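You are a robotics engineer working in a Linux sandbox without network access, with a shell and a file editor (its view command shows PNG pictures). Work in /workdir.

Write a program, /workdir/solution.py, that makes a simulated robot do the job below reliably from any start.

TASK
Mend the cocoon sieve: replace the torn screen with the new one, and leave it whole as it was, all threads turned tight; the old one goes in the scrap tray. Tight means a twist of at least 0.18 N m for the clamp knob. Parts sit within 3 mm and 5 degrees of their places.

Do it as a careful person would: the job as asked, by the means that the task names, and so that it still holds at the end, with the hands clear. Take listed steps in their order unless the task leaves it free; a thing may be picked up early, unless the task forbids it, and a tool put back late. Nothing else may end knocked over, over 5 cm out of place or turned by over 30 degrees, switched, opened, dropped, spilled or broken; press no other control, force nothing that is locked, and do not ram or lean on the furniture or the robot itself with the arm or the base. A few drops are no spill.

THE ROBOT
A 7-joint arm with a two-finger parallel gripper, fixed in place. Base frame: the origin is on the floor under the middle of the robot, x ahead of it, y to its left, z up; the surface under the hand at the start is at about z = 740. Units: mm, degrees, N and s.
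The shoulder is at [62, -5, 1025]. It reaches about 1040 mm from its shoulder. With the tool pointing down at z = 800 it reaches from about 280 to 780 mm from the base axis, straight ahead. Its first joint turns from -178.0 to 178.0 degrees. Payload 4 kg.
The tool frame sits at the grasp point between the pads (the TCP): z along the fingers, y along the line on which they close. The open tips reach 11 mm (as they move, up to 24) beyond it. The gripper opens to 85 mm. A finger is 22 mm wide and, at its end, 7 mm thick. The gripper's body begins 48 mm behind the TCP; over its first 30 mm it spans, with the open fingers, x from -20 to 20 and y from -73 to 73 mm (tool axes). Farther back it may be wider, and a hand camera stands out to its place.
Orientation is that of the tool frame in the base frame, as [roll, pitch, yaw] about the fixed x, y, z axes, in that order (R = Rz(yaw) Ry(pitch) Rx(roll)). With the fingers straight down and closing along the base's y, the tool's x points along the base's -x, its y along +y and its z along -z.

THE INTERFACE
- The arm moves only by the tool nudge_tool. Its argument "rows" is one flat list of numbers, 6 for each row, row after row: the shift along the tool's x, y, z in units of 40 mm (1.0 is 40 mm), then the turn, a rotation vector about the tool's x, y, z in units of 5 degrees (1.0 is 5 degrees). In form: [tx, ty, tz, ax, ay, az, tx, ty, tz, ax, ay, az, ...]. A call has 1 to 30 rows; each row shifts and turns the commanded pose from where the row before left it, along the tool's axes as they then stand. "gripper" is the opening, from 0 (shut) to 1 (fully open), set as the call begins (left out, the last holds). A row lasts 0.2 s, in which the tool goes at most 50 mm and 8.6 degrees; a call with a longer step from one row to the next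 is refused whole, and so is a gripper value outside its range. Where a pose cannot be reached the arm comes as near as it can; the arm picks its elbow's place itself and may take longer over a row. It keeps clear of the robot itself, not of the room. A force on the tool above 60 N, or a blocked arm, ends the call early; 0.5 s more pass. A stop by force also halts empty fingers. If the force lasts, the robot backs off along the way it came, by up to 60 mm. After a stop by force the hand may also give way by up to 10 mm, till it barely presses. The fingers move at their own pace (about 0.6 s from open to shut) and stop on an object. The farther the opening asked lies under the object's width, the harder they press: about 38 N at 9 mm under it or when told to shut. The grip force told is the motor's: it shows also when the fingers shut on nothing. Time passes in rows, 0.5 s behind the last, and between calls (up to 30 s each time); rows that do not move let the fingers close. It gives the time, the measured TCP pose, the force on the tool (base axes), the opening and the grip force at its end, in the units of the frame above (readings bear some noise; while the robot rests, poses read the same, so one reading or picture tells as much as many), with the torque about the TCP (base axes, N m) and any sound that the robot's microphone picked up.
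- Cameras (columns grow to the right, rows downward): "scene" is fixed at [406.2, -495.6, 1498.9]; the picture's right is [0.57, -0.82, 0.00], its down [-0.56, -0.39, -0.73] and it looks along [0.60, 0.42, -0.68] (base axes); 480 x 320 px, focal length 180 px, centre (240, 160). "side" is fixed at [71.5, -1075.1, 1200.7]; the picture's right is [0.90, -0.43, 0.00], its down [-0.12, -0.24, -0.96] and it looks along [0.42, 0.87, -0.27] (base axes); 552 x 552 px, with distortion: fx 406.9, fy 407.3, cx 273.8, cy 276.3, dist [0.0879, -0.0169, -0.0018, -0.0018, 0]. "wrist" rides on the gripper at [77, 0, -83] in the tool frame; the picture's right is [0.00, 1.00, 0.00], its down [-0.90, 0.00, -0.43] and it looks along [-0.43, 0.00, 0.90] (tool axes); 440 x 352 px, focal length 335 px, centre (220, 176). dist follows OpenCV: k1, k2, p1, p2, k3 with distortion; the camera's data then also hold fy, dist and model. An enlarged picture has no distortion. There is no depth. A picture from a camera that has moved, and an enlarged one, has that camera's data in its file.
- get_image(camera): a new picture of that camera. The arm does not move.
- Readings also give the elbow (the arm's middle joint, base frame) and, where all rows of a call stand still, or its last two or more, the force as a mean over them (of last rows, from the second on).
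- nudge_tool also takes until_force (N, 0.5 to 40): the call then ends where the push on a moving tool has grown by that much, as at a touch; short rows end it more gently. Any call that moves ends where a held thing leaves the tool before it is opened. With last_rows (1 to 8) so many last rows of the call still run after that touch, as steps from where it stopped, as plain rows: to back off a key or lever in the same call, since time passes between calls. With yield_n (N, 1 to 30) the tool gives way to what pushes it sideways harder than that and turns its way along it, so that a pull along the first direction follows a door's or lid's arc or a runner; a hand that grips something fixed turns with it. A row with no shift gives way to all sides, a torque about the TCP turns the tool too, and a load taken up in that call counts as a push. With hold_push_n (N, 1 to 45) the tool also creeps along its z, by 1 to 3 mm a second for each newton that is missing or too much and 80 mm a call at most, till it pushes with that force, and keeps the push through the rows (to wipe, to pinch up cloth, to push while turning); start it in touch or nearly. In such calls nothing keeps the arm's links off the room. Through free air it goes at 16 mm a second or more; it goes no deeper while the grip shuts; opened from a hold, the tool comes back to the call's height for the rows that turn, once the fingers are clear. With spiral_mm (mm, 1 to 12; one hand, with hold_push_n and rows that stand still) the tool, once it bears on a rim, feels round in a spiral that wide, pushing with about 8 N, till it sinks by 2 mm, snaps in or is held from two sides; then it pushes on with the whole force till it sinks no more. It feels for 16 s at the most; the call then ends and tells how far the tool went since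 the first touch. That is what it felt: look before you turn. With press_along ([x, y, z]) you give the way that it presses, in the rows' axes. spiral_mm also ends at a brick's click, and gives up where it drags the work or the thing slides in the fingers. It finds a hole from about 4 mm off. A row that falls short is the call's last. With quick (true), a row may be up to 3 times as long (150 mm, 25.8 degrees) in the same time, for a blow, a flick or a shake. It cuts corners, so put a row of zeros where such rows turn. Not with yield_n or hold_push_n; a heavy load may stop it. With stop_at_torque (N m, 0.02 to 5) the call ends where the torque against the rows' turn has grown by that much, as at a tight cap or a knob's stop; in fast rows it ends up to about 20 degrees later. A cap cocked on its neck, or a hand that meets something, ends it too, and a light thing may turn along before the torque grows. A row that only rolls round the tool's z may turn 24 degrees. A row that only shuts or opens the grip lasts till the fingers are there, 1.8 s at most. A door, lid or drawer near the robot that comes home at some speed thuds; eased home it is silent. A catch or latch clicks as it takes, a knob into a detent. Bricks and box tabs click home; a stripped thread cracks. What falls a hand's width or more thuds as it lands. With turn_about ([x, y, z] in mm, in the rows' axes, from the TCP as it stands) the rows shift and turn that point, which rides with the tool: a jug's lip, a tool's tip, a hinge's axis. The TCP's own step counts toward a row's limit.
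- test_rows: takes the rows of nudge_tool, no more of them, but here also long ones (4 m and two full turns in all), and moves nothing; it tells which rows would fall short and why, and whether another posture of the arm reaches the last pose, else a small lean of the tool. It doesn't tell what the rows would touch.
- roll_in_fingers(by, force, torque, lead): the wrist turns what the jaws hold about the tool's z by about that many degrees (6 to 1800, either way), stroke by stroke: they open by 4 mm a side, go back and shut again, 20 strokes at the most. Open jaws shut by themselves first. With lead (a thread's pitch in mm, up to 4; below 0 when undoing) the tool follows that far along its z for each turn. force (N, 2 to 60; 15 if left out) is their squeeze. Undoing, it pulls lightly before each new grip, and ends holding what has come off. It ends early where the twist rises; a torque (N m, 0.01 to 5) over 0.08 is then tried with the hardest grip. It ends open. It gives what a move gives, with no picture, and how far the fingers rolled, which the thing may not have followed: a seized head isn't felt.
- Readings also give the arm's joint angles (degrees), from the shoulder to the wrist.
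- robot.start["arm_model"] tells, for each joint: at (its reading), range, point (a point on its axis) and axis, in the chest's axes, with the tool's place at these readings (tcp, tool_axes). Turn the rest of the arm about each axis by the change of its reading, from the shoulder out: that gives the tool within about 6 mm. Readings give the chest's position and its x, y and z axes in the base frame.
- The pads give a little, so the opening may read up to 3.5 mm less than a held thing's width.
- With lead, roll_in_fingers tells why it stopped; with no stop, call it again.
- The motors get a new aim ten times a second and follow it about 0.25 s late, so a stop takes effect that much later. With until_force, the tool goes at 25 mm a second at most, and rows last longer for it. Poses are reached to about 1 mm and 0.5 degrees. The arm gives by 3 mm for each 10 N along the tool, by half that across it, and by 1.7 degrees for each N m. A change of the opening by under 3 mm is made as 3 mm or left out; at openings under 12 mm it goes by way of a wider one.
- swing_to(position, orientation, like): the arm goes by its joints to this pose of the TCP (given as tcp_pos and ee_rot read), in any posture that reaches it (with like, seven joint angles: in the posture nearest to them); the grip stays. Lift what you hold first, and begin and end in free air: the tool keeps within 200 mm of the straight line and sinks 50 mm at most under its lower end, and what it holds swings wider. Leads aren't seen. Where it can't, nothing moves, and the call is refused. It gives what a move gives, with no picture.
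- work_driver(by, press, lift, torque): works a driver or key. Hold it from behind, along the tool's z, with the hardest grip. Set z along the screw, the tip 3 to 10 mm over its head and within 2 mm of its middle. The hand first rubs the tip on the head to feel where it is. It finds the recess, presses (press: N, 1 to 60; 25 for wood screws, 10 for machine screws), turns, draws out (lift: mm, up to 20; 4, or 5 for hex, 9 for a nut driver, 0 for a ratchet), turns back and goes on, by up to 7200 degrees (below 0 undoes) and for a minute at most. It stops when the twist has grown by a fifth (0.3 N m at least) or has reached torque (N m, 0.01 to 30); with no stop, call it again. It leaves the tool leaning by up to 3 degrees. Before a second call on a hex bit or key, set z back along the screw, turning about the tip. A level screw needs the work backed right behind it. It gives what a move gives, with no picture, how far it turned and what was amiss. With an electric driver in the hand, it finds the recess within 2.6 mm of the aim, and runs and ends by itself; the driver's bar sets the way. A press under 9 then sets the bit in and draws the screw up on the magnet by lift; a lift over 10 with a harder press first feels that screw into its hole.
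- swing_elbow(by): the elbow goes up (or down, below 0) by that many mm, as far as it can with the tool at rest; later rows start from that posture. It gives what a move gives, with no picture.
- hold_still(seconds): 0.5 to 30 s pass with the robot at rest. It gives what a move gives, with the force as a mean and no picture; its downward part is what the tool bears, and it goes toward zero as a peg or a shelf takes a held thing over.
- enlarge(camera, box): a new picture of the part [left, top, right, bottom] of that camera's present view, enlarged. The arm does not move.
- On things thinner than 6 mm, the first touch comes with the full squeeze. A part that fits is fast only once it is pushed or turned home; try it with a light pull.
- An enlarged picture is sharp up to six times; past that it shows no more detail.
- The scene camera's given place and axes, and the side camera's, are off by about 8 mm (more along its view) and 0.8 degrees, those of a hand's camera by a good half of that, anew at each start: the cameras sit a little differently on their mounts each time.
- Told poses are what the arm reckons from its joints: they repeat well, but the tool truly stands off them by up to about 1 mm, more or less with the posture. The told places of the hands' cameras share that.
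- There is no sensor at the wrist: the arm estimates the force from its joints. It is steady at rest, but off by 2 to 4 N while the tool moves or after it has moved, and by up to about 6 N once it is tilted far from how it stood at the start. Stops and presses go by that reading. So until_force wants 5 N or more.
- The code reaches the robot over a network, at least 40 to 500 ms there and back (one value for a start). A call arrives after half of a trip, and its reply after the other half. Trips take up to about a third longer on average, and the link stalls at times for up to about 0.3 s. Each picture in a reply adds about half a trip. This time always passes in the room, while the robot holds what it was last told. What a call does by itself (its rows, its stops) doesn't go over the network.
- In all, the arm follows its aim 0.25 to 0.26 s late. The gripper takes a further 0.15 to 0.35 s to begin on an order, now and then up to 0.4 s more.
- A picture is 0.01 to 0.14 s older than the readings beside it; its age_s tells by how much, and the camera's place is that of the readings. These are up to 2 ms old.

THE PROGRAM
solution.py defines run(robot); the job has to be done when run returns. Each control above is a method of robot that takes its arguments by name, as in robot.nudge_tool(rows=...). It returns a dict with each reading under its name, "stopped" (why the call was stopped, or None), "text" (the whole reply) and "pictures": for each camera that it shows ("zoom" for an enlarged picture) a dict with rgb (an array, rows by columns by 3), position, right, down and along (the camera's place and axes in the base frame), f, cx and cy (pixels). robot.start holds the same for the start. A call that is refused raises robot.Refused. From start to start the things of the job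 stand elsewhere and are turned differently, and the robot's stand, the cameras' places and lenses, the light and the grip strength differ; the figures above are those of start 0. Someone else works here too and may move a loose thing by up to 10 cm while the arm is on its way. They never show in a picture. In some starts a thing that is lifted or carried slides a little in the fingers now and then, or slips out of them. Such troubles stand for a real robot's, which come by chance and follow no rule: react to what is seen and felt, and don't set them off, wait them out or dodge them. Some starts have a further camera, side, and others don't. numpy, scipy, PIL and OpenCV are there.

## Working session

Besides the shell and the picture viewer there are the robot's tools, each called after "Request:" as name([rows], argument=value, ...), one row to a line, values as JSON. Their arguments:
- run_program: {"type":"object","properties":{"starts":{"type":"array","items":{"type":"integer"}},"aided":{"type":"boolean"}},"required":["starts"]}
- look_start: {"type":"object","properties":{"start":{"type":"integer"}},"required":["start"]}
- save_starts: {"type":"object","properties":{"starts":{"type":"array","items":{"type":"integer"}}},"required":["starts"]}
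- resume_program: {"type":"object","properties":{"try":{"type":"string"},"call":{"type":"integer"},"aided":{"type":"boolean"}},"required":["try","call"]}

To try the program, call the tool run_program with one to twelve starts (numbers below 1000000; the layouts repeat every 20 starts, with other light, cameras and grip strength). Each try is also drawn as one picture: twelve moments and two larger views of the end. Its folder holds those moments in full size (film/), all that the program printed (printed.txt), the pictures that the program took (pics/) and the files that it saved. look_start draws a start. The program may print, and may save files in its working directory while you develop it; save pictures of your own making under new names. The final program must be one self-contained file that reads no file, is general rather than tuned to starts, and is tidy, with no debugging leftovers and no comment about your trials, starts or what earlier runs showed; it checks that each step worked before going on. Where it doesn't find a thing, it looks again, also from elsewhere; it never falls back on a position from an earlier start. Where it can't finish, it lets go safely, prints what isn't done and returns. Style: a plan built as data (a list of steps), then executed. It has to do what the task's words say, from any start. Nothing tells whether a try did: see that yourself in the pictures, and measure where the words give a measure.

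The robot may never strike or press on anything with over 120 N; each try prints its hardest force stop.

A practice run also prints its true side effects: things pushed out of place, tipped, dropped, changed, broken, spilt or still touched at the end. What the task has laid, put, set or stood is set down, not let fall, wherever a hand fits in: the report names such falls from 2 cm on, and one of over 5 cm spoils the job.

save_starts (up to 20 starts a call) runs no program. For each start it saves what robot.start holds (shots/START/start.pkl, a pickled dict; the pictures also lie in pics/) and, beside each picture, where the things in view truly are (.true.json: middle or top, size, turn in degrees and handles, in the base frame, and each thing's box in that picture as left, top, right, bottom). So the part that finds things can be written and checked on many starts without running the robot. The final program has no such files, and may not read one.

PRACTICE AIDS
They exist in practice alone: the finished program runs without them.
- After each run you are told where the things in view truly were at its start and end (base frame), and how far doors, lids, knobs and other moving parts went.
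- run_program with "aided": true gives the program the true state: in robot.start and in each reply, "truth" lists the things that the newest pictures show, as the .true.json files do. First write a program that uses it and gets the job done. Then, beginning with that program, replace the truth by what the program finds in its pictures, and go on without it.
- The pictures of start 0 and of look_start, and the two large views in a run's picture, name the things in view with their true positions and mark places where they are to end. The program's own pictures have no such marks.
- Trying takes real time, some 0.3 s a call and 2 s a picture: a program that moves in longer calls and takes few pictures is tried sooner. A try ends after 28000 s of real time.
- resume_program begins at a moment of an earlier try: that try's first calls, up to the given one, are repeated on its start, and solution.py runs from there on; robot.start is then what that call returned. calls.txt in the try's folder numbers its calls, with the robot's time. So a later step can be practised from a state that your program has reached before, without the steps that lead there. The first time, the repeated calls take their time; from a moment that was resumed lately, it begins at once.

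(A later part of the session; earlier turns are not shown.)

```bash
cd /workdir && wc -l src/*.py dev/*.py && ls tries 2>/dev/null | tail -30; ls; cat dev/tr.py dev/lg.py
```

```text
   69 src/a_head.py
   93 src/b_parts.py
  208 src/c_eye.py
  168 src/d_arm.py
   53 src/e_grasp.py
  236 src/f_bench.py
  370 src/g_job.py
   58 dev/base.py
   14 dev/build.py
   20 dev/cov.py
    6 dev/edit.py
   21 dev/geo1.py
   12 dev/jam.py
   13 dev/lg.py
    2 dev/met.py
   51 dev/mock.py
   12 dev/offs.py
   32 dev/pics.py
   14 dev/show.py
    6 dev/st.py
   37 dev/t1.py
   19 dev/t10.py
   26 dev/t2.py
   17 dev/t3.py
   11 dev/t4.py
   23 dev/t5.py
   25 dev/t6.py
   12 dev/t7.py
    6 dev/t8.py
   11 dev/t9.py
  102 dev/tail.py
   13 dev/tail_survey.py
   10 dev/tr.py
   17 dev/x1.py
   27 dev/x2.py
   11 dev/x3.py
    8 dev/x4.py
   14 dev/x5.py
   22 dev/x6.py
   16 dev/x7.py
 1885 total
dev
m_scene0.png
m_scene1.png
m_side0.png
m_side1.png
mont.py
pics
runs
shots
solution.py
src
start0
summ.py
v.png
import sys,glob,re,subprocess
# the lines before each trouble
k=int(sys.argv[2]) if len(sys.argv)>2 else 4
src=open('/workdir/dev/lg.py').read(); argv=sys.argv; sys.argv=[0,0,0,0,'J']; exec(src[:src.index('a,b=')])
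for run in sorted(glob.glob(f'/workdir/runs/{argv[1]}*')):
    L=open(run+'/log.txt').read().split('\n')
    for i,l in enumerate(L):
        if 'TROUBLE' in l:
            print('--',run[-12:],l[13:])
            for x in L[max(0,i-k):i]: print('   ',re.sub(r'the force on the tool changed.*','',short(x))[:200])
import sys,re
# compact log: run, regex for lines, optional step range
def short(l):
    l=re.sub(r"\{|\}|'|\[|\]|,",'',l); l=re.sub(r' J (-?\d+ ){6}-?\d+',lambda m:m[0] if 'J' in sys.argv[4:] else '',l); l=re.sub(r'(\w+)<\S+',r'\1',l); l=re.sub(r'TRUTH.*',lambda m:m[0] if 'T' in sys.argv[4:] else '',l)
    l=re.sub(r' t\d+\.\d+',lambda m:m[0] if 't' in sys.argv[4:] else '',l); l=re.sub(r'tilt \S+ +\S+ ','',l) if 'tilt' not in sys.argv[4:] else l
    l=l.replace('until_force:','uf').replace('gripper:','g').replace('sum:','').replace('n: ','n').replace('0.0 ','0 ').replace('-0 ','0 ')
    return re.sub(r' +',' ',l).strip()[:260]
a,b=(int(x) for x in sys.argv[3].split('-'))
n=0
for l in open(f'/workdir/runs/{sys.argv[1]}/log.txt'):
    m=re.match(r'#(\d+)',l)
    if m: n=int(m[1])
    if a<=n<=b and re.search(sys.argv[2],l): print(short(l))
```

```bash
cd /workdir && cat src/a_head.py src/b_parts.py src/c_eye.py
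```

```text
"""Mend the cocoon sieve: swap its torn screen for the new one and clamp it up again.

Lengths are in mm and angles in degrees. Poses are 4 x 4 matrices in the base frame.
A part's own frame sits in the middle of its top face, with x along its length.
"""
from contextlib import suppress
from dataclasses import dataclass
from functools import cache
from typing import Callable

import cv2
import numpy as np
from scipy.optimize import least_squares
from scipy.spatial.transform import Rotation

inv = np.linalg.inv
norm = np.linalg.norm


class Trouble(Exception):
    """A step did not work."""


# ---------------------------------------------------------------- geometry

def shift(x=0.0, y=0.0, z=0.0):
    pose = np.eye(4)
    pose[:3, 3] = x, y, z
    return pose


def turn(axis, angle):
    pose = np.eye(4)
    pose[:3, :3] = Rotation.from_euler(axis, angle, degrees=True).as_matrix()
    return pose


def flat(x, y, z, yaw):
    return shift(x, y, z) @ turn("z", yaw)


def nudged(change):
    """The pose for a shift and a rotation vector."""
    pose = shift(*change[:3])
    pose[:3, :3] = Rotation.from_rotvec(change[3:], degrees=True).as_matrix()
    return pose


def change_of(pose):
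    """The shift and the rotation vector of a pose."""
    return np.r_[pose[:3, 3], Rotation.from_matrix(pose[:3, :3]).as_rotvec(degrees=True)]


def carry(pose, points):
    return np.asarray(points, float) @ pose[:3, :3].T + pose[:3, 3]


def yaw_of(pose):
    return np.degrees(np.arctan2(pose[1, 0], pose[0, 0]))


def wrap(angle, period=360.0):
    return (angle + period / 2) % period - period / 2


def grid(*axes):
    return np.stack(np.meshgrid(*axes, indexing="ij"), -1)


# ---------------------------------------------------------------- the parts

TABLE = 740.0
BODY_X, BODY_Y, WALL = 80.0, 55.0, 8.0      # half length, half width and wall of a screen
LUG_X, LUG_Y = 104.0, 14.0
STUD_X, HOLE_R = 93.0, 3.75
STUD_TOP, STUD_PIN = 138.0, 12.0            # heights count from the table; a stud ends in a thinner, threaded pin
PAN_TOP, PAN_WALL, PLATE_X, PLATE_Y = 44.0, 4.0, 107.0, 59.0
KNOB_R, KNOB_RIM = 14.0, 9.0                # radius and thickness of a knob's knurled disc
TRAY_X, TRAY_Y, TRAY_FLOOR = 135.0, 85.0, 4.0


def line(start, end, spacing=3.0):
    """Rows of x, y and the normal to the right of the way along a straight edge."""
    start, way = np.array(start, float), np.subtract(end, start)
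    length = norm(way)
    along = np.linspace(1.5, length - 1.5, max(2, int(length / spacing)))[:, None]
    return np.c_[start + along * way / length, np.tile([way[1], -way[0]] / length, (len(along), 1))]


def circle(x, radius, count, outward=1.0):
    angle = np.linspace(0, 2 * np.pi, count, endpoint=False)
    ray = np.c_[np.cos(angle), np.sin(angle)]
    return np.c_[radius * ray + [x, 0], outward * ray]


def both_ends(*edges):
    half = np.vstack(edges)
    return np.vstack([half, -half])


def box_edges(x, y, corner):
    return both_ends(line((x, corner - y), (x, y - corner)), line((x - corner, y), (corner - x, y)))


def inner_edges(wall):
    x, y = BODY_X - wall, BODY_Y - wall
    return both_ends(line((-x, y), (x, y)), line((x, y), (x, -y), 2))


def ring_edges(corner=6.0):
    return np.vstack([inner_edges(WALL), both_ends(
        line((BODY_X - corner, BODY_Y), (corner - BODY_X, BODY_Y)),
        line((BODY_X, corner - BODY_Y), (BODY_X, -LUG_Y), 2), line((BODY_X, LUG_Y), (BODY_X, BODY_Y - corner), 2),
        line((BODY_X, -LUG_Y), (LUG_X, -LUG_Y), 2), line((LUG_X, LUG_Y), (BODY_X, LUG_Y), 2),
        line((LUG_X, -LUG_Y), (LUG_X, LUG_Y), 2), circle(STUD_X, HOLE_R, 12, -1.0))])


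@dataclass(frozen=True, eq=False)
class Part:
    name: str
    height: float
    tint: Callable          # how much a colour is the part's own, with the table as (1, 1, 1)
    contrast: float         # the least by which its tint stands out from what is round it
    edges: np.ndarray
    half: tuple
    least_score: float = 0.5    # the share of its outline that has to show in a look over the table


def ring(name, height, tint, contrast):
    return Part(name, height, tint, contrast, ring_edges(), (LUG_X, BODY_Y), 0.4)


def knob(name):
    return Part(name, 15.0, red, 0.2, circle(0, KNOB_R + 0.2, 48), (KNOB_R, KNOB_R))      # the knurl stands out a little


def red(r, g, b):
    return r - np.maximum(g, b)


def dark(r, g, b):
    return 1 - np.minimum((r + g + b) / 3, 1.1)


FRAME = ring("clamp frame", 16.0, lambda r, g, b: np.minimum(np.minimum(r, g), b), 0.12)
YELLOW = ring("yellow screen", 22.0, lambda r, g, b: np.minimum(r, g) - b, 0.15)
GREEN = ring("green screen", 22.0, lambda r, g, b: g - np.maximum(r, b), 0.1)
TORN = ring("torn screen", 22.0, lambda r, g, b: b - r, 0.1)
NEW = ring("new screen", 22.0, lambda r, g, b: b - r, 0.15)
KNOBS = knob("first clamp knob"), knob("second clamp knob")
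PAN = Part("sieve pan", PAN_TOP, lambda r, g, b: (r + g + b) / 3, 0.25, inner_edges(PAN_WALL), (PLATE_X, PLATE_Y))
TRAY = Part("scrap tray", 35.0, dark, 0.2, box_edges(TRAY_X, TRAY_Y, 15), (TRAY_X, TRAY_Y))
KNOB_PAIR = Part("sieve", 15.0, red, 0.3, both_ends(circle(STUD_X, KNOB_R, 32)), (PLATE_X, PLATE_Y), 0.56)
SCREENS = TORN, GREEN, YELLOW, FRAME        # as they are stacked, from the pan up


def seat_height(part):
    """Height over the table of a part's top face in the finished sieve."""
    count = {PAN: 0, NEW: 1, TORN: 1, GREEN: 2, YELLOW: 3}.get(part, 4)
    return PAN_TOP + sum(one.height for one in SCREENS[:count]) + part.height * (part in (*KNOBS, KNOB_PAIR))


# ---------------------------------------------------------------- seeing

MOUNT = shift(77.0, 0.0, -82.6) @ turn("y", -25.5) @ turn("z", 90)     # the wrist camera, as told


def tip_reach(opening):
    """How far the finger tips stand beyond the TCP."""
    return np.interp(opening, [0, 25, 45, 65, 85], [24.0, 23.5, 21.5, 17.5, 11.0])


class View:
    """A picture of the wrist camera, with the pose of the tool that it was taken from."""

    def __init__(self, eye, picture, opening):
        self.eye, self.opening = eye, opening
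        self.rgb = np.asarray(picture["rgb"], np.float32)
        self.focal, self.centre = picture["f"], np.array([picture["cx"], picture["cy"]]) - 0.5
        told = shift(*picture["position"])
        told[:3, :3] = Rotation.from_matrix(np.c_[picture["right"], picture["down"], picture["along"]]).as_matrix()
        self.tool = told @ inv(MOUNT)
        self.mask_fingers()

    def mask_fingers(self):
        self.open = np.ones(self.rgb.shape[:2], np.uint8)
        gap, tip = self.opening / 2 - 3, tip_reach(self.opening) + 4
        finger = np.array([(x, y, z) for x in (-15, 15) for y, z in
                           ((gap, tip), (gap + 14, tip), (gap + 28, -12), (gap, -30))])
        knuckle = np.array([(x, y, z) for x in (-20, 20) for y, z in
                            ((gap, -15), (gap + 30, -15), (76, -48), (0, -48))])
        for side in (-1, 1):
            for piece in (finger, knuckle):
                self.cover(carry(self.tool, piece * [1, side, 1]))

    @property
    def camera(self):
        return self.tool @ self.eye.mount

    def project(self, points, camera=None):
        local = carry(inv(self.camera if camera is None else camera), points)
        return self.centre + self.focal * local[..., :2] / np.maximum(local[..., 2:], 5.0)

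    def cover(self, corners):
        """Rule out what lies behind a convex body."""
        hull = cv2.convexHull(np.clip(self.project(corners), -2e4, 2e4).astype(np.int32))
        cv2.fillConvexPoly(self.open, hull, 0)

    def cover_part(self, part, pose):
        for x, y in ((BODY_X, BODY_Y), (LUG_X, LUG_Y)) if part not in KNOBS else (part.half,):
            self.cover(carry(pose, grid([-x - 1, x + 1], [-y - 1, y + 1], [0, -part.height]).reshape(-1, 3)))

    def colours(self):
        return self.rgb / self.eye.table_colour

    def tint(self, part):
        return part.tint(*np.moveaxis(self.colours(), -1, 0)).astype(np.float32)

    def sample(self, image, pixels):
        """The image at these pixels, and which of them can be seen."""
        pixels = np.clip(pixels, -1e4, 1e4).astype(np.float32)
        return (cv2.remap(image, pixels, None, cv2.INTER_LINEAR, borderMode=cv2.BORDER_REPLICATE),
                cv2.remap(self.open, pixels, None, cv2.INTER_NEAREST) > 0)


@dataclass
class Edges:
    """Points of a part's outline, and where a view shows them."""
    view: View
    points: np.ndarray
    pixels: np.ndarray
    normals: np.ndarray
    weights: np.ndarray     # how much each point says about the part's x and y
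    sought: np.ndarray      # the same, summed over all points in view

    def misses(self, pose, camera=None):
        shown = self.view.project(carry(pose, self.points), camera)
        return np.sum((shown - self.pixels) * self.normals, 1)


def trace(view, image, pose, points, outward, span, least):
    """Seek the steepest fall of the image across each point's edge, within span pixels."""
    at = view.project(carry(pose, points))
    tangent = view.project(carry(pose, points + np.cross([0, 0, 1], outward))) - at
    tangent /= norm(tangent, axis=1, keepdims=True) + 1e-9
    normal = tangent[:, ::-1] * [1, -1]
    normal *= np.sign(np.sum(normal * (view.project(carry(pose, points + outward)) - at), 1))[:, None]
    steps = np.arange(-np.ceil(span) - 1.5, np.ceil(span) + 1.6, 0.5)
    profile, seen = 0, True
    for aside in (-1, 0, 1):
        values, shown = view.sample(image, (at + aside * tangent)[:, None] + steps[:, None] * normal[:, None])
        profile, seen = profile + values / 3, seen & shown.all(1)
    fall, steps = profile[:, :-4] - profile[:, 4:], steps[2:-2]
    best = 1 + np.argmax((fall * (1 - 0.4 * (steps / (span + 0.5)) ** 2))[:, 1:-1], 1)
    before, peak, after = (fall[np.arange(len(best)), best + k] for k in (-1, 0, 1))
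    offset = steps[best] + 0.25 * np.clip((after - before) / np.maximum(2 * peak - before - after, 1e-6), -1, 1)
    good = seen & (peak > least)
    weights = outward[:, :2] ** 2
    return Edges(view, points[good], (at + offset[:, None] * normal)[good], normal[good],
                 weights[good], weights[seen].sum(0))


def trace_part(view, part, pose, span):
    """Trace a part's top face, but for edges that a sliver of its side blurs, or else its silhouette."""
    points, outward = (np.pad(half, ((0, 0), (0, 1))) for half in np.hsplit(part.edges, 2))
    ray = carry(inv(pose), view.camera[:3, 3]) - points
    side = np.sum(ray * outward, 1) * part.height * view.focal / np.sum(ray * ray, 1)
    image, clear = view.tint(part), side > min(span, 3) + 1
    if part in KNOBS:
        points[side > 0, 2] = -KNOB_RIM
        image, clear = image / (view.colours()[..., 0] + 0.1), np.isfinite(side)
    elif part is TRAY:
        points[side > 0, 2] = -part.height
        clear = np.isfinite(side)
    elif part is FRAME:         # the white frame does not stand out from the mesh within it
        clear |= (side < 0.5) & (np.sum(points * outward, 1) > 0)
    elif part is not PAN:       # the pan's rim stands out from its shaded walls alone
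        clear |= side < 0.5
    return trace(view, image, pose, points[clear], outward[clear], span, 0.25 * part.contrast)


def softened(misses, scale=0.5):
    """Residuals whose squares sum to a loss that shrugs off outliers."""
    return np.sign(misses) * np.sqrt(np.log1p((misses / scale) ** 2))


class Eye:
    """Finds parts in wrist pictures."""

    def __init__(self):
        self.mount = MOUNT
        self.table_colour = np.full(3, 150, np.float32)

    def plan_view(self, views, image_of, places, height):
        """The pictures laid onto a level plane: the mean image at these places, and where it is known."""
        points = np.dstack([places, np.full(places.shape[:2], height)])
        total, weight = 0, 0
        for view in views:
            values, seen = view.sample(image_of(view), view.project(points))
            share = seen / np.sum((points - view.camera[:3, 3]) ** 2, -1) ** 3 * 1e16
            total, weight = total + np.atleast_3d(values) * share[..., None], weight + share
        return np.squeeze(total / np.maximum(weight, 1e-9)[..., None]), weight > 0

    def spot(self, part, views, height, places, yaws, penalty=0.0):
        """Search these places and yaws. Returns the best pose and the share of its outline that shows."""
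        cell = places[1, 0, 0] - places[0, 0, 0]
        image, known = self.plan_view(views, lambda view: view.tint(part), places, height)
        image = cv2.GaussianBlur(image.astype(np.float32), (0, 0), 1.5 / cell)
        known = cv2.erode(known.astype(np.uint8), np.ones((5, 5), np.uint8))
        slope = [known * 6 / cell * one for one in np.gradient(image)]
        middle = int(norm(part.half) / cell) + 2
        best = -np.inf, None, 0.0
        for yaw in yaws:
            axes = turn("z", yaw)[:2, :2]
            cells = tuple(np.round(part.edges[:, :2] @ axes.T / cell).astype(int).T + middle)
            score = 0
            for axis, normals in zip(axes.T, part.edges[:, 2:].T):
                outline = np.zeros((2 * middle + 1,) * 2, np.float32)
                np.add.at(outline, cells, -normals / abs(part.edges[:, 2:]).sum())
                step = np.clip((axis[0] * slope[0] + axis[1] * slope[1]) / part.contrast, -1, 1)
                score = score + cv2.filter2D(step.astype(np.float32), -1, outline, borderType=cv2.BORDER_CONSTANT)
            score = cv2.GaussianBlur(score, (0, 0), 0.7)
            merit = score - penalty
            if merit.max() > best[0]:
                at = np.unravel_index(merit.argmax(), merit.shape)
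                best = merit[at], flat(*places[at], height, yaw), score[at]
        return best[1:]

    def fit(self, part, views, pose, give, spans=(7, 4, 2, 1.5)):
        """Refine a pose by the edges. give is how far it may be off in each of its six ways.

        Returns the pose and the share of the outline in view that agrees with it,
        lengthwise or across, whichever is less.
        """
        change = np.zeros(6)
        for span in spans:
            found = [trace_part(view, part, pose @ nudged(change * give), span) for view in views]

            def residuals(trial):
                placed = pose @ nudged(trial * give)
                return np.concatenate([softened(edges.misses(placed), span / 3) for edges in found] + [trial])

            change = least_squares(residuals, change, x_scale=1 / np.maximum(give, 0.05), max_nfev=15).x
        pose = pose @ nudged(change * give)
        agreeing = sum(edges.weights[abs(edges.misses(pose)) < 1.0].sum(0) for edges in found)
        return pose, min(agreeing / np.maximum(sum(edges.sought for edges in found), len(part.edges) / 40))

    def calibrate(self, views, poses, height):
        """Work out the camera's true mount from views all round the clamp frame.

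        poses holds the frame's pose as each view shows it alone. Returns its true pose.
        """
        give = np.r_[5, 5, 5, 0.5, 0.5, 0.5, 20, 20, 0.3, 0, 0, 5, np.tile([0.3, 0.3, 0.3, 0.04, 0.04, 0.04], len(views))]
        first = flat(*poses[0][:2, 3], height, yaw_of(poses[0]))
        found = [trace_part(view, FRAME, pose, 1.5) for view, pose in zip(views, poses)]

        def residuals(trial):
            mount, frame, *slack = map(nudged, (trial * give).reshape(-1, 6))
            return np.concatenate([
                softened(edges.misses(first @ frame, edges.view.tool @ play @ MOUNT @ mount), scale) * 0.6
                for edges, play in zip(found, slack)] + [trial])

        change = np.zeros(len(give))
        for scale in (30.0, 3.0, 0.5):
            change = least_squares(residuals, change, max_nfev=25).x
        mount, frame = (change * give).reshape(-1, 6)[:2]
        self.mount = MOUNT @ nudged(mount)
        return first @ nudged(frame)
```

```bash
cd /workdir && cat src/d_arm.py src/e_grasp.py
```

```text
# ---------------------------------------------------------------- moving

DOWN = turn("x", 180)       # fingers down, with the camera toward the heading


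def hand(position, heading, lean=0.0):
    """A pose of the tool. A lean swings the finger tips toward the camera's side."""
    return flat(*position, heading) @ DOWN @ turn("y", lean)


def heading_of(tool):
    return np.degrees(np.arctan2(tool[0, 1], -tool[1, 1]))


class Arm:
    """Moves the tool to poses of the base frame."""

    def __init__(self, robot):
        self.robot = robot
        self.take_in(robot.start)
        model = robot.start["arm_model"]
        base, shoulder, _, elbow, _, wrist, _ = np.array(model["point"])
        self.shoulder = np.r_[base[:2], shoulder[2]] + robot.start["chest position"]
        upper, lower, bend = norm(elbow - shoulder), norm(wrist - elbow), np.radians(model["range"][3][1])
        self.stretched, self.folded = upper + lower, np.hypot(upper + lower * np.cos(bend), lower * np.sin(bend))
        self.hand_length = norm(model["tcp"] - wrist)

    def take_in(self, reading):
        self.reading, self.opening = reading, reading["width"]
        self.pose = shift(*reading["tcp_pos"]) @ turn("xyz", reading["ee_rot"])

    @property
    def twist(self):
        """How far the upper arm is turned from the posture with the elbow over the shoulder."""
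        return abs(self.reading["joint angles"][2])

    def polar(self, point):
        """Distance and bearing of a point from the first joint's axis."""
        x, y = point[:2] - self.shoulder[:2]
        return np.hypot(x, y), np.degrees(np.arctan2(y, x))

    def point(self, distance, bearing, height):
        return carry(flat(*self.shoulder[:2], height, bearing), [distance, 0, 0])

    def wrist_roll(self, tool):
        """The last joint's angle at this pose, with the elbow up."""
        return wrap(heading_of(tool) - self.polar(tool[:3, 3])[1])

    def leeway(self, tool):
        """How far the wrist can still go out from the shoulder, and in toward it."""
        wrist = carry(tool, [0, 0, -self.hand_length])
        reach = norm(wrist - self.shoulder)
        return self.stretched - reach, min(reach - self.folded, self.polar(wrist)[0] - 130)

    def call(self, name, **arguments):
        try:
            self.take_in(getattr(self.robot, name)(**arguments))
        except self.robot.Refused as refusal:
            raise Trouble(f"the arm refused a move ({refusal})") from None
        return self.reading["stopped"]

    def way(self, goals, step):
        """Poses from here through the goals, round the base and within the range of the wrist."""
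        stations = []
        for tool in (self.pose, *goals):
            upright = hand(tool[:3, 3], heading_of(tool))
            stations.append(np.r_[self.polar(tool[:3, 3]), tool[2, 3], self.wrist_roll(tool),
                                  change_of(inv(upright) @ tool)[3:]])
        here, last_joint = stations[0], self.reading["joint angles"][6]
        here[3] = last_joint + wrap(here[3] - last_joint)
        poses = [self.pose]
        for station in stations[1:]:
            change = station - here
            if abs(wrap(change[3])) < 10:
                change[3] = wrap(change[3])
            length = norm([change[0], np.radians(change[1]) * max(here[0], station[0]), change[2]])
            count = int(max(1, np.ceil(length / step), np.ceil(norm([change[1] + change[3], *change[4:]]) / 8)))
            poses += [hand(self.point(*at[:3]), at[1] + at[3]) @ nudged(np.r_[0, 0, 0, at[4:]])
                      for at in here + np.linspace(0, 1, count + 1)[1:, None] * change]
            here = here + change
        return poses

    def send(self, steps, **options):
        """Run steps of the tool, in mm and degrees. Returns why the arm stopped early, if it did."""
        rows = np.array(steps, float) / [40, 40, 40, 5, 5, 5]
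        for first in range(0, len(rows), 30):
            if stopped := self.call("nudge_tool", rows=rows[first:first + 30].ravel().tolist(), **options):
                return stopped
        return None

    def try_go(self, *goals, step=40.0, **options):
        at, *poses = self.way(goals, step)
        steps = []
        for pose in poses:      # the arm takes tenths, so what is rounded off goes into the next step
            steps.append(np.round(change_of(inv(at) @ pose), 1))
            at = at @ nudged(steps[-1])
        return self.send(steps, **options)

    def go(self, *goals, **options):
        if stopped := self.try_go(*goals, **options):
            raise Trouble(f"the arm was stopped ({stopped})")
        if norm(self.pose[:3, 3] - goals[-1][:3, 3]) > 6:
            raise Trouble("the arm fell short of its goal")

    def feel(self, goal, step=3.0, force=6.0, **options):
        """Go slowly until something is met. Returns how much of the way was left."""
        met = self.try_go(goal, step=step, until_force=force, **options)
        return norm(self.pose[:3, 3] - goal[:3, 3]) if met else 0.0

    def drag(self, goal):
        """Go against a drag, making up for what the arm gives, and then ease off. Returns whether the way was free."""
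        lead = np.eye(4)
        for _ in range(6):
            if self.try_go(goal, step=5, until_force=25):
                return False
            lead = lead @ inv(self.pose) @ goal
            if norm((goal - self.pose)[:3, 3]) < 0.8:
                break
        self.try_go(self.pose @ inv(lead), step=5)
        return True

    def centre(self, aim, reach):
        """Nudge the tool to each side of where it was last sent, then set it in the middle of the room that it had.

        Returns that pose and the room's width.
        """
        ends = []
        for step in np.array([(0, 1), (0, -2), (1, 1), (-2, 0)]) * reach:
            count = int(np.ceil(norm(step) / 1.2))
            self.send([np.r_[step / count, 0, 0, 0, 0]] * count)
            ends.append(carry(inv(aim), self.pose[:3, 3])[:2])
        middle = (np.max(ends, 0) + np.min(ends, 0)) / 2
        self.send([np.r_[middle + [reach, 0], 0, 0, 0, 0]])
        return aim @ shift(*middle), np.ptp(ends, axis=0).max()

    def raised(self, tool, height):
        """The pose lifted to this height, and moved in or out if it were beyond reach there."""
        tool = shift(0, 0, max(0.0, height - tool[2, 3])) @ tool
        bearing = self.polar(tool[:3, 3])[1]
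        outward = self.point(5, bearing, 0) - self.point(0, bearing, 0)
        for _ in range(60):
            out, back = self.leeway(tool)
            if min(out, back) < 6:
                tool = shift(*np.sign(out - back) * outward) @ tool
        return tool

    def travel(self, goal, height, **options):
        """Go up to this height, across, and down to the goal."""
        up, over = self.raised(self.pose, height), self.raised(goal, height)
        straight = norm(up - over) < 45 and norm(up[:3, :3] - over[:3, :3]) < 0.1
        needed = [] if straight else [one for one, end in ((up, self.pose), (over, goal)) if norm(one - end) > 3]
        self.go(*needed, goal, **options)

    def straighten(self, height):
        """Rise to this height, with the elbow over the shoulder. A held part keeps its tilt, or the arm would refuse."""
        self.go(self.raised(self.pose, height - 150))
        bearing = float(self.polar(self.pose[:3, 3])[1])
        for orientation, roll in (([180, -17, bearing], 0), (self.reading["ee_rot"], float(self.wrist_roll(self.pose)))):
            with suppress(Trouble):
                self.call("swing_to", position=self.point(430, bearing, height).tolist(),
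                          orientation=list(orientation), like=[bearing, 5, 0, 72, 0, 86, roll])
                return

    def grip(self, opening):
        self.send([np.zeros(6)], gripper=opening / 85)
        return self.opening


# ---------------------------------------------------------------- grasps

@dataclass(frozen=True, eq=False)
class Grasp:
    tool: np.ndarray        # the tool's pose in the part's frame
    thickness: float
    lean: float = 0.0

    @property
    def opening(self):
        return self.thickness + 16


def grasp_at(x, y, depth, heading, thickness, lean):
    """A pinch whose finger tips reach this deep under the top face, at x and y."""
    reach, slant = tip_reach(thickness), np.radians(lean)
    tips = hand([x, y, 11 * np.sin(slant) - depth], heading, lean)
    return Grasp(tips @ shift(0, 0, -reach), thickness, lean)


def wall_grasps(lean=0.0, along=18.0):
    """Pinches of a long wall. The camera then sees the nearer lug."""
    return [grasp_at(end * along, side * (BODY_Y - WALL / 2), 13.0, 90 - 90 * end, WALL, lean)
            for end in (1, -1) for side in (1, -1)]


def lug_grasps(lean):
    """Pinches of a lug and the short wall behind it."""
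    thickness = LUG_X - BODY_X + WALL
    return [grasp_at(end * (LUG_X - thickness / 2), side * 8 * np.sin(np.radians(lean)), 13.5, side * 90, thickness, lean)
            for end in (1, -1) for side in (1, -1)]


def knob_grasp(heading, lean=0.0):
    return grasp_at(0, 0, 11.0, heading, 2 * KNOB_R, lean)


def grasps_of(part, leans=(0,)):
    if part in KNOBS:
        return [knob_grasp(heading, lean) for heading in range(0, 360, 30) for lean in leans]
    return [grasp for lean in leans for grasp in wall_grasps(lean) + (lug_grasps(lean) if lean else [])]


@cache
def hand_points(opening):
    """Points all over the outside of the gripper, its camera and the wrist, in the tool's frame."""
    gap = opening / 2
    boxes = [(-11, 11, gap + 8, 0, 24), (-16, 16, gap + 26, -25, 0), (-20, 20, gap + 34, -60, -25),
             (-46, 46, 46, -190, -65), (-50, 50, 50, -350, -230), (55, 105, 25, -115, -60)]
    return np.vstack([grid(np.linspace(back, front, 3), np.linspace(-side, side, 5), np.linspace(top, end, 4))
                      .reshape(-1, 3) for back, front, side, top, end in boxes])
```

```bash
cd /workdir && cat src/f_bench.py
```

```text
# ---------------------------------------------------------------- the bench

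PLACES = grid(np.arange(150.0, 1150.0, 3.0), np.arange(-900.0, 600.0, 3.0))
ALL_YAWS = np.arange(0.0, 180.0, 3.0)
# distance, bearing, height and lean of the tool for a look over the whole table, and for a second one
SURVEYS = ([(430, bearing, 480, 17) for bearing in (36, 2, -32, -66)]
           + [(560, bearing, 470, 29) for bearing in (-58, -32, -6, 20)],
           [(620, bearing, 430, 36) for bearing in (33, 7, -19, -45)]
           + [(440, bearing, 380, 10) for bearing in (-70, -45, -20, 5, 30)])
# how far a pose may be off, in its six ways
LEVEL = np.array([5, 5, 0.15, 0.02, 0.02, 3])
UNSURE = np.array([6, 6, 6, 0.5, 0.5, 3])
CLEAR = 205.0           # height over the table at which the hand and its load pass over everything
HIGH = 480.0            # and at which the arm can swing freely


def footprint(pose, half, margin):
    local = carry(inv(pose), np.dstack([PLACES, np.zeros(PLACES.shape[:2])]))
    return (abs(local[..., 0]) < half[0] + margin) & (abs(local[..., 1]) < half[1] + margin)


def distances(places, pose):
    return norm(places - pose[:2, 3], axis=-1)


def same_way(pose, like):
    """The parts look the same end for end: of the two poses, the one that is turned like the other."""
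    return pose @ turn("z", 180) if pose[:3, 0] @ like[:3, 0] < 0 else pose


class Bench:
    """What is known of the table and the things on it, and the looks that keep it true."""

    def __init__(self, robot):
        self.robot, self.arm, self.eye = robot, Arm(robot), Eye()
        self.table = TABLE
        self.pan = self.home = None                 # the pan's pose at the height of the table, and where it belongs
        self.fitted = [*SCREENS, *KNOBS]            # what is on the studs
        self.loose = {NEW: None, TRAY: None}        # the poses of everything else
        self.bare = None                            # where the table showed bare
        self.held = self.grasp = self.in_hand = None

    @property
    def top(self):
        """The uppermost layer of the sieve."""
        return max([PAN, *(part for part in self.fitted if part not in KNOBS)], key=seat_height)

    def seat(self, part):
        """A part's pose in the finished sieve."""
        along = STUD_X * (1 - 2 * KNOBS.index(part)) if part in KNOBS else 0
        return self.pan @ shift(along, 0, seat_height(part))

    def place_of(self, part):
        return self.loose[part] if part in self.loose else self.seat(part)

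    def note(self, part, pose):
        if part in self.loose:
            self.loose[part] = flat(*pose[:3, 3], yaw_of(pose))
        else:
            self.pan = same_way(flat(*pose[:2, 3], self.table, yaw_of(pose)), np.eye(4) if self.pan is None else self.pan)

    def travel(self, goal, **options):
        if self.arm.twist > 110:
            self.arm.straighten(self.table + HIGH)
        self.arm.travel(self.arm.raised(goal, 0), self.table + CLEAR, **options)

    def look(self):
        """Take a picture. It tells the tool's pose more finely than the readings do."""
        view = View(self.eye, self.robot.get_image(camera="wrist")["pictures"]["wrist"], self.arm.opening)
        self.arm.pose = view.tool
        return view

    def sight(self, part, views, guess, radius=20, give=LEVEL):
        """The part's pose if it shows within the radius of the guess, else None."""
        axis = np.arange(-radius - norm(part.half) - 8, radius + norm(part.half) + 8, 2.0)
        places = grid(guess[0, 3] + axis, guess[1, 3] + axis)
        yaws = yaw_of(guess) + (np.zeros(1) if part in KNOBS else np.arange(-12, 13, 3))
        pose, _ = self.eye.spot(part, views, guess[2, 3], places, yaws, 1.0 * (distances(places, guess) > radius))
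        pose, agreement = self.eye.fit(part, views, pose, give * [1, 1, 1, 1, 1, part not in KNOBS])
        return pose if agreement > 0.55 else None

    def locate(self, part):
        """See from here just where a part is."""
        view = self.look()
        if self.held:
            view.cover_part(self.held, view.tool @ self.in_hand)
        pose = self.sight(part, [view], self.place_of(part))
        if pose is None:
            raise Trouble(f"the {part.name} is not where it should be")
        self.note(part, pose)
        return self.place_of(part)

    def overlook(self, part):
        """See from high above just where a large thing is."""
        distance, bearing = self.arm.polar(self.place_of(part)[:3, 3])
        near = np.clip(distance - 35, 380, 620)
        lean = 25.5 + np.degrees(np.arctan2(distance - 35 - near, 400))
        self.travel(hand(self.arm.point(near, bearing, self.table + 320), bearing, lean), gripper=1.0)
        return self.locate(part)

    # ---- the whole table

    def sweep(self, stations):
        views = []
        for distance, bearing, height, lean in stations:
            self.travel(hand(self.arm.point(distance, bearing, self.table + height), bearing, lean), gripper=1.0)
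            views.append(self.look())
        return views

    def survey(self):
        """Look over the table and find everything, each thing nearest to where it last was."""
        mark = KNOB_PAIR if set(KNOBS) <= set(self.fitted) else self.top
        self.arm.straighten(self.table + HIGH)
        views = []
        for stations in SURVEYS:
            views += self.sweep(stations)
            if self.bare is None:
                rgb, known = self.eye.plan_view(views, lambda view: view.rgb, PLACES, self.table)
                middle = distances(PLACES, shift(*self.arm.point(500, -20, 0))) < 280
                self.eye.table_colour = np.median(rgb[known & middle], 0).astype(np.float32)
            found, missing = {}, []
            for part, last in {mark: self.pan, **self.loose}.items():
                penalty = 0.0 if last is None else distances(PLACES, last) / 1000
                for other, pose in found.items():
                    if other.half == part.half or part in KNOBS and other is mark:
                        penalty = penalty + footprint(pose, other.half, 0)
                height = self.table + (seat_height(mark) if part is mark else part.height)
                pose, score = self.eye.spot(part, views, height, PLACES, [0] if part in KNOBS else ALL_YAWS, penalty)
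                if score < part.least_score:
                    missing.append(part.name)
                else:
                    found[part] = pose if last is None else same_way(pose, last)
            if not missing:
                break
        before = self.pan
        for part, pose in found.items():
            self.note(part, pose)
        if self.home is not None and norm((self.pan - before)[:2, 3]) > 25:     # someone else has moved the sieve
            self.home = self.pan @ inv(before) @ self.home
        self.map_table(views)
        if missing:
            raise Trouble("not found: " + ", ".join(missing))

    def map_table(self, views):
        """Mark where the table is bare: even, of its own colour, and all of a piece."""
        colours, known = self.eye.plan_view(views, View.colours, PLACES, self.table)
        colours = cv2.GaussianBlur(colours.astype(np.float32), (0, 0), 1.0)
        light = np.maximum(colours.mean(-1), 0.01)
        even = norm(np.gradient(light), axis=0) < 0.06
        grey = np.ptp(colours, axis=-1) < 0.16 * light
        bare = (known & even & grey & (light > 0.6) & (light < 1.35)).astype(np.uint8)
        _, pieces, sizes, _ = cv2.connectedComponentsWithStats(bare, connectivity=4)
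        self.bare = pieces == 1 + np.argmax(sizes[1:, cv2.CC_STAT_AREA])

    def touch_table(self):
        """Feel how high the table is."""
        grasp = knob_grasp(self.arm.polar(self.pan[:3, 3])[1] - yaw_of(self.pan))
        tool = self.find_room(KNOBS[0], grasp, self.pan) @ grasp.tool
        tool[2, 3] = self.table + tip_reach(0)
        self.travel(shift(0, 0, 40) @ tool, gripper=0.0)
        if not self.arm.feel(shift(0, 0, 4) @ tool, step=4) and not self.arm.feel(shift(0, 0, -25) @ tool, step=1):
            raise Trouble("the table was not felt")
        rise = shift(0, 0, self.arm.pose[2, 3] - tool[2, 3])
        self.table += rise[2, 3]
        self.pan = rise @ self.pan
        self.loose = {part: rise @ pose for part, pose in self.loose.items()}

    def calibrate(self):
        """Look at the sieve from all round to learn how the camera sits on the hand."""
        views, top = [], self.seat(FRAME)
        bearing = self.arm.polar(top[:3, 3])[1]
        for roll, aside, height in ((-135, 50, 155), (-135, -50, 110), (-45, -50, 155), (-45, 50, 110),
                                    (45, 50, 155), (45, -50, 110), (135, -50, 155), (135, 50, 110)):
            self.travel(hand(top[:3, 3] + [0, 0, height], bearing + roll) @ shift(0.4 * height - 55, aside), gripper=1.0)
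            views.append(self.look())
        for radius, give, needed in ((30, UNSURE, 4), (6, LEVEL, 6)):
            poses = {view: self.sight(FRAME, [view], top, radius, give) for view in views}
            poses = {view: pose for view, pose in poses.items() if pose is not None}
            if len(poses) < needed:
                raise Trouble("the clamp frame does not show from enough sides")
            top = self.eye.calibrate(list(poses), list(poses.values()), top[2, 3])
        self.note(FRAME, top)
        self.home = self.pan

    # ---- choosing

    def things(self):
        return {KNOB_PAIR: self.seat(KNOB_PAIR), **self.loose}

    def strain(self, pose, grasp, margin=6):
        """How awkward a grasp is with the part at this pose; infinite if the hand cannot reach it or would hit something."""
        tool = pose @ grasp.tool
        spare, roll = min(np.multiply(self.arm.leeway(tool), (1, 2))), abs(self.arm.wrist_roll(tool))
        if spare < 8 + margin:
            return np.inf
        points = carry(tool, np.vstack([np.zeros(3), hand_points(grasp.opening)]))
        for thing, place in self.things().items():
            local = carry(inv(place), points)
            over = np.all(abs(local[:, :2]) < np.add(thing.half, margin), 1)
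            if not over[0] and np.any(over & (local[:, 2] < margin)):
                return np.inf
        return max(0, 90 - spare) + max(0, roll - 80) / 2 + 4 * max(0, roll - 150) + grasp.lean

    def best_grasp(self, grasps, *poses):
        """The grasp that is easiest at all of these poses, or None, and its strain."""
        strains = [sum(self.strain(pose, grasp) for pose in poses) for grasp in grasps]
        least = min(strains, default=np.inf)
        return grasps[np.argmin(strains)] if least < np.inf else None, least

    def taken(self, things, margin):
        return np.any([footprint(pose, thing.half, margin) for thing, pose in things.items()], 0)

    def find_room(self, part, grasp, near, kept=()):
        """A bare place close to a pose, where the part can be laid down in this grasp and picked up again."""
        square = np.dstack([grid(*[np.arange(-150.0, 151.0, 3.0)] * 2), np.zeros((101, 101))])
        choices = []
        for margin, extra in ((22, 0), (12, 500)):
            taken = (~self.bare | self.taken(self.things() | dict(kept), 0.7 * margin)).astype(np.float32)
            for swing in np.arange(-180, 180, 15):
                yaw = yaw_of(near) + swing
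                shape = np.all(abs(carry(turn("z", -yaw), square))[..., :2] < np.add(part.half, (10, margin)), -1)
                places = PLACES[::4, ::4][cv2.filter2D(taken, -1, shape.astype(np.float32))[::4, ::4] < 0.5]
                choices += [(way + abs(swing) + extra, *place, yaw) for way, place in zip(distances(places, near), places)]
        best = np.inf, None
        for cost, x, y, yaw in sorted(choices):
            if cost > best[0]:
                break
            pose = flat(x, y, self.table + part.height, yaw)
            cost += 3 * self.strain(pose, grasp, 18)
            if grasp.lean and cost < best[0]:
                cost += 3 * self.best_grasp(grasps_of(part), pose, self.seat(part))[1]
            if cost < best[0]:
                best = cost, pose
        if best[1] is None:
            raise Trouble(f"there is no room for the {part.name}")
        return best[1]
```

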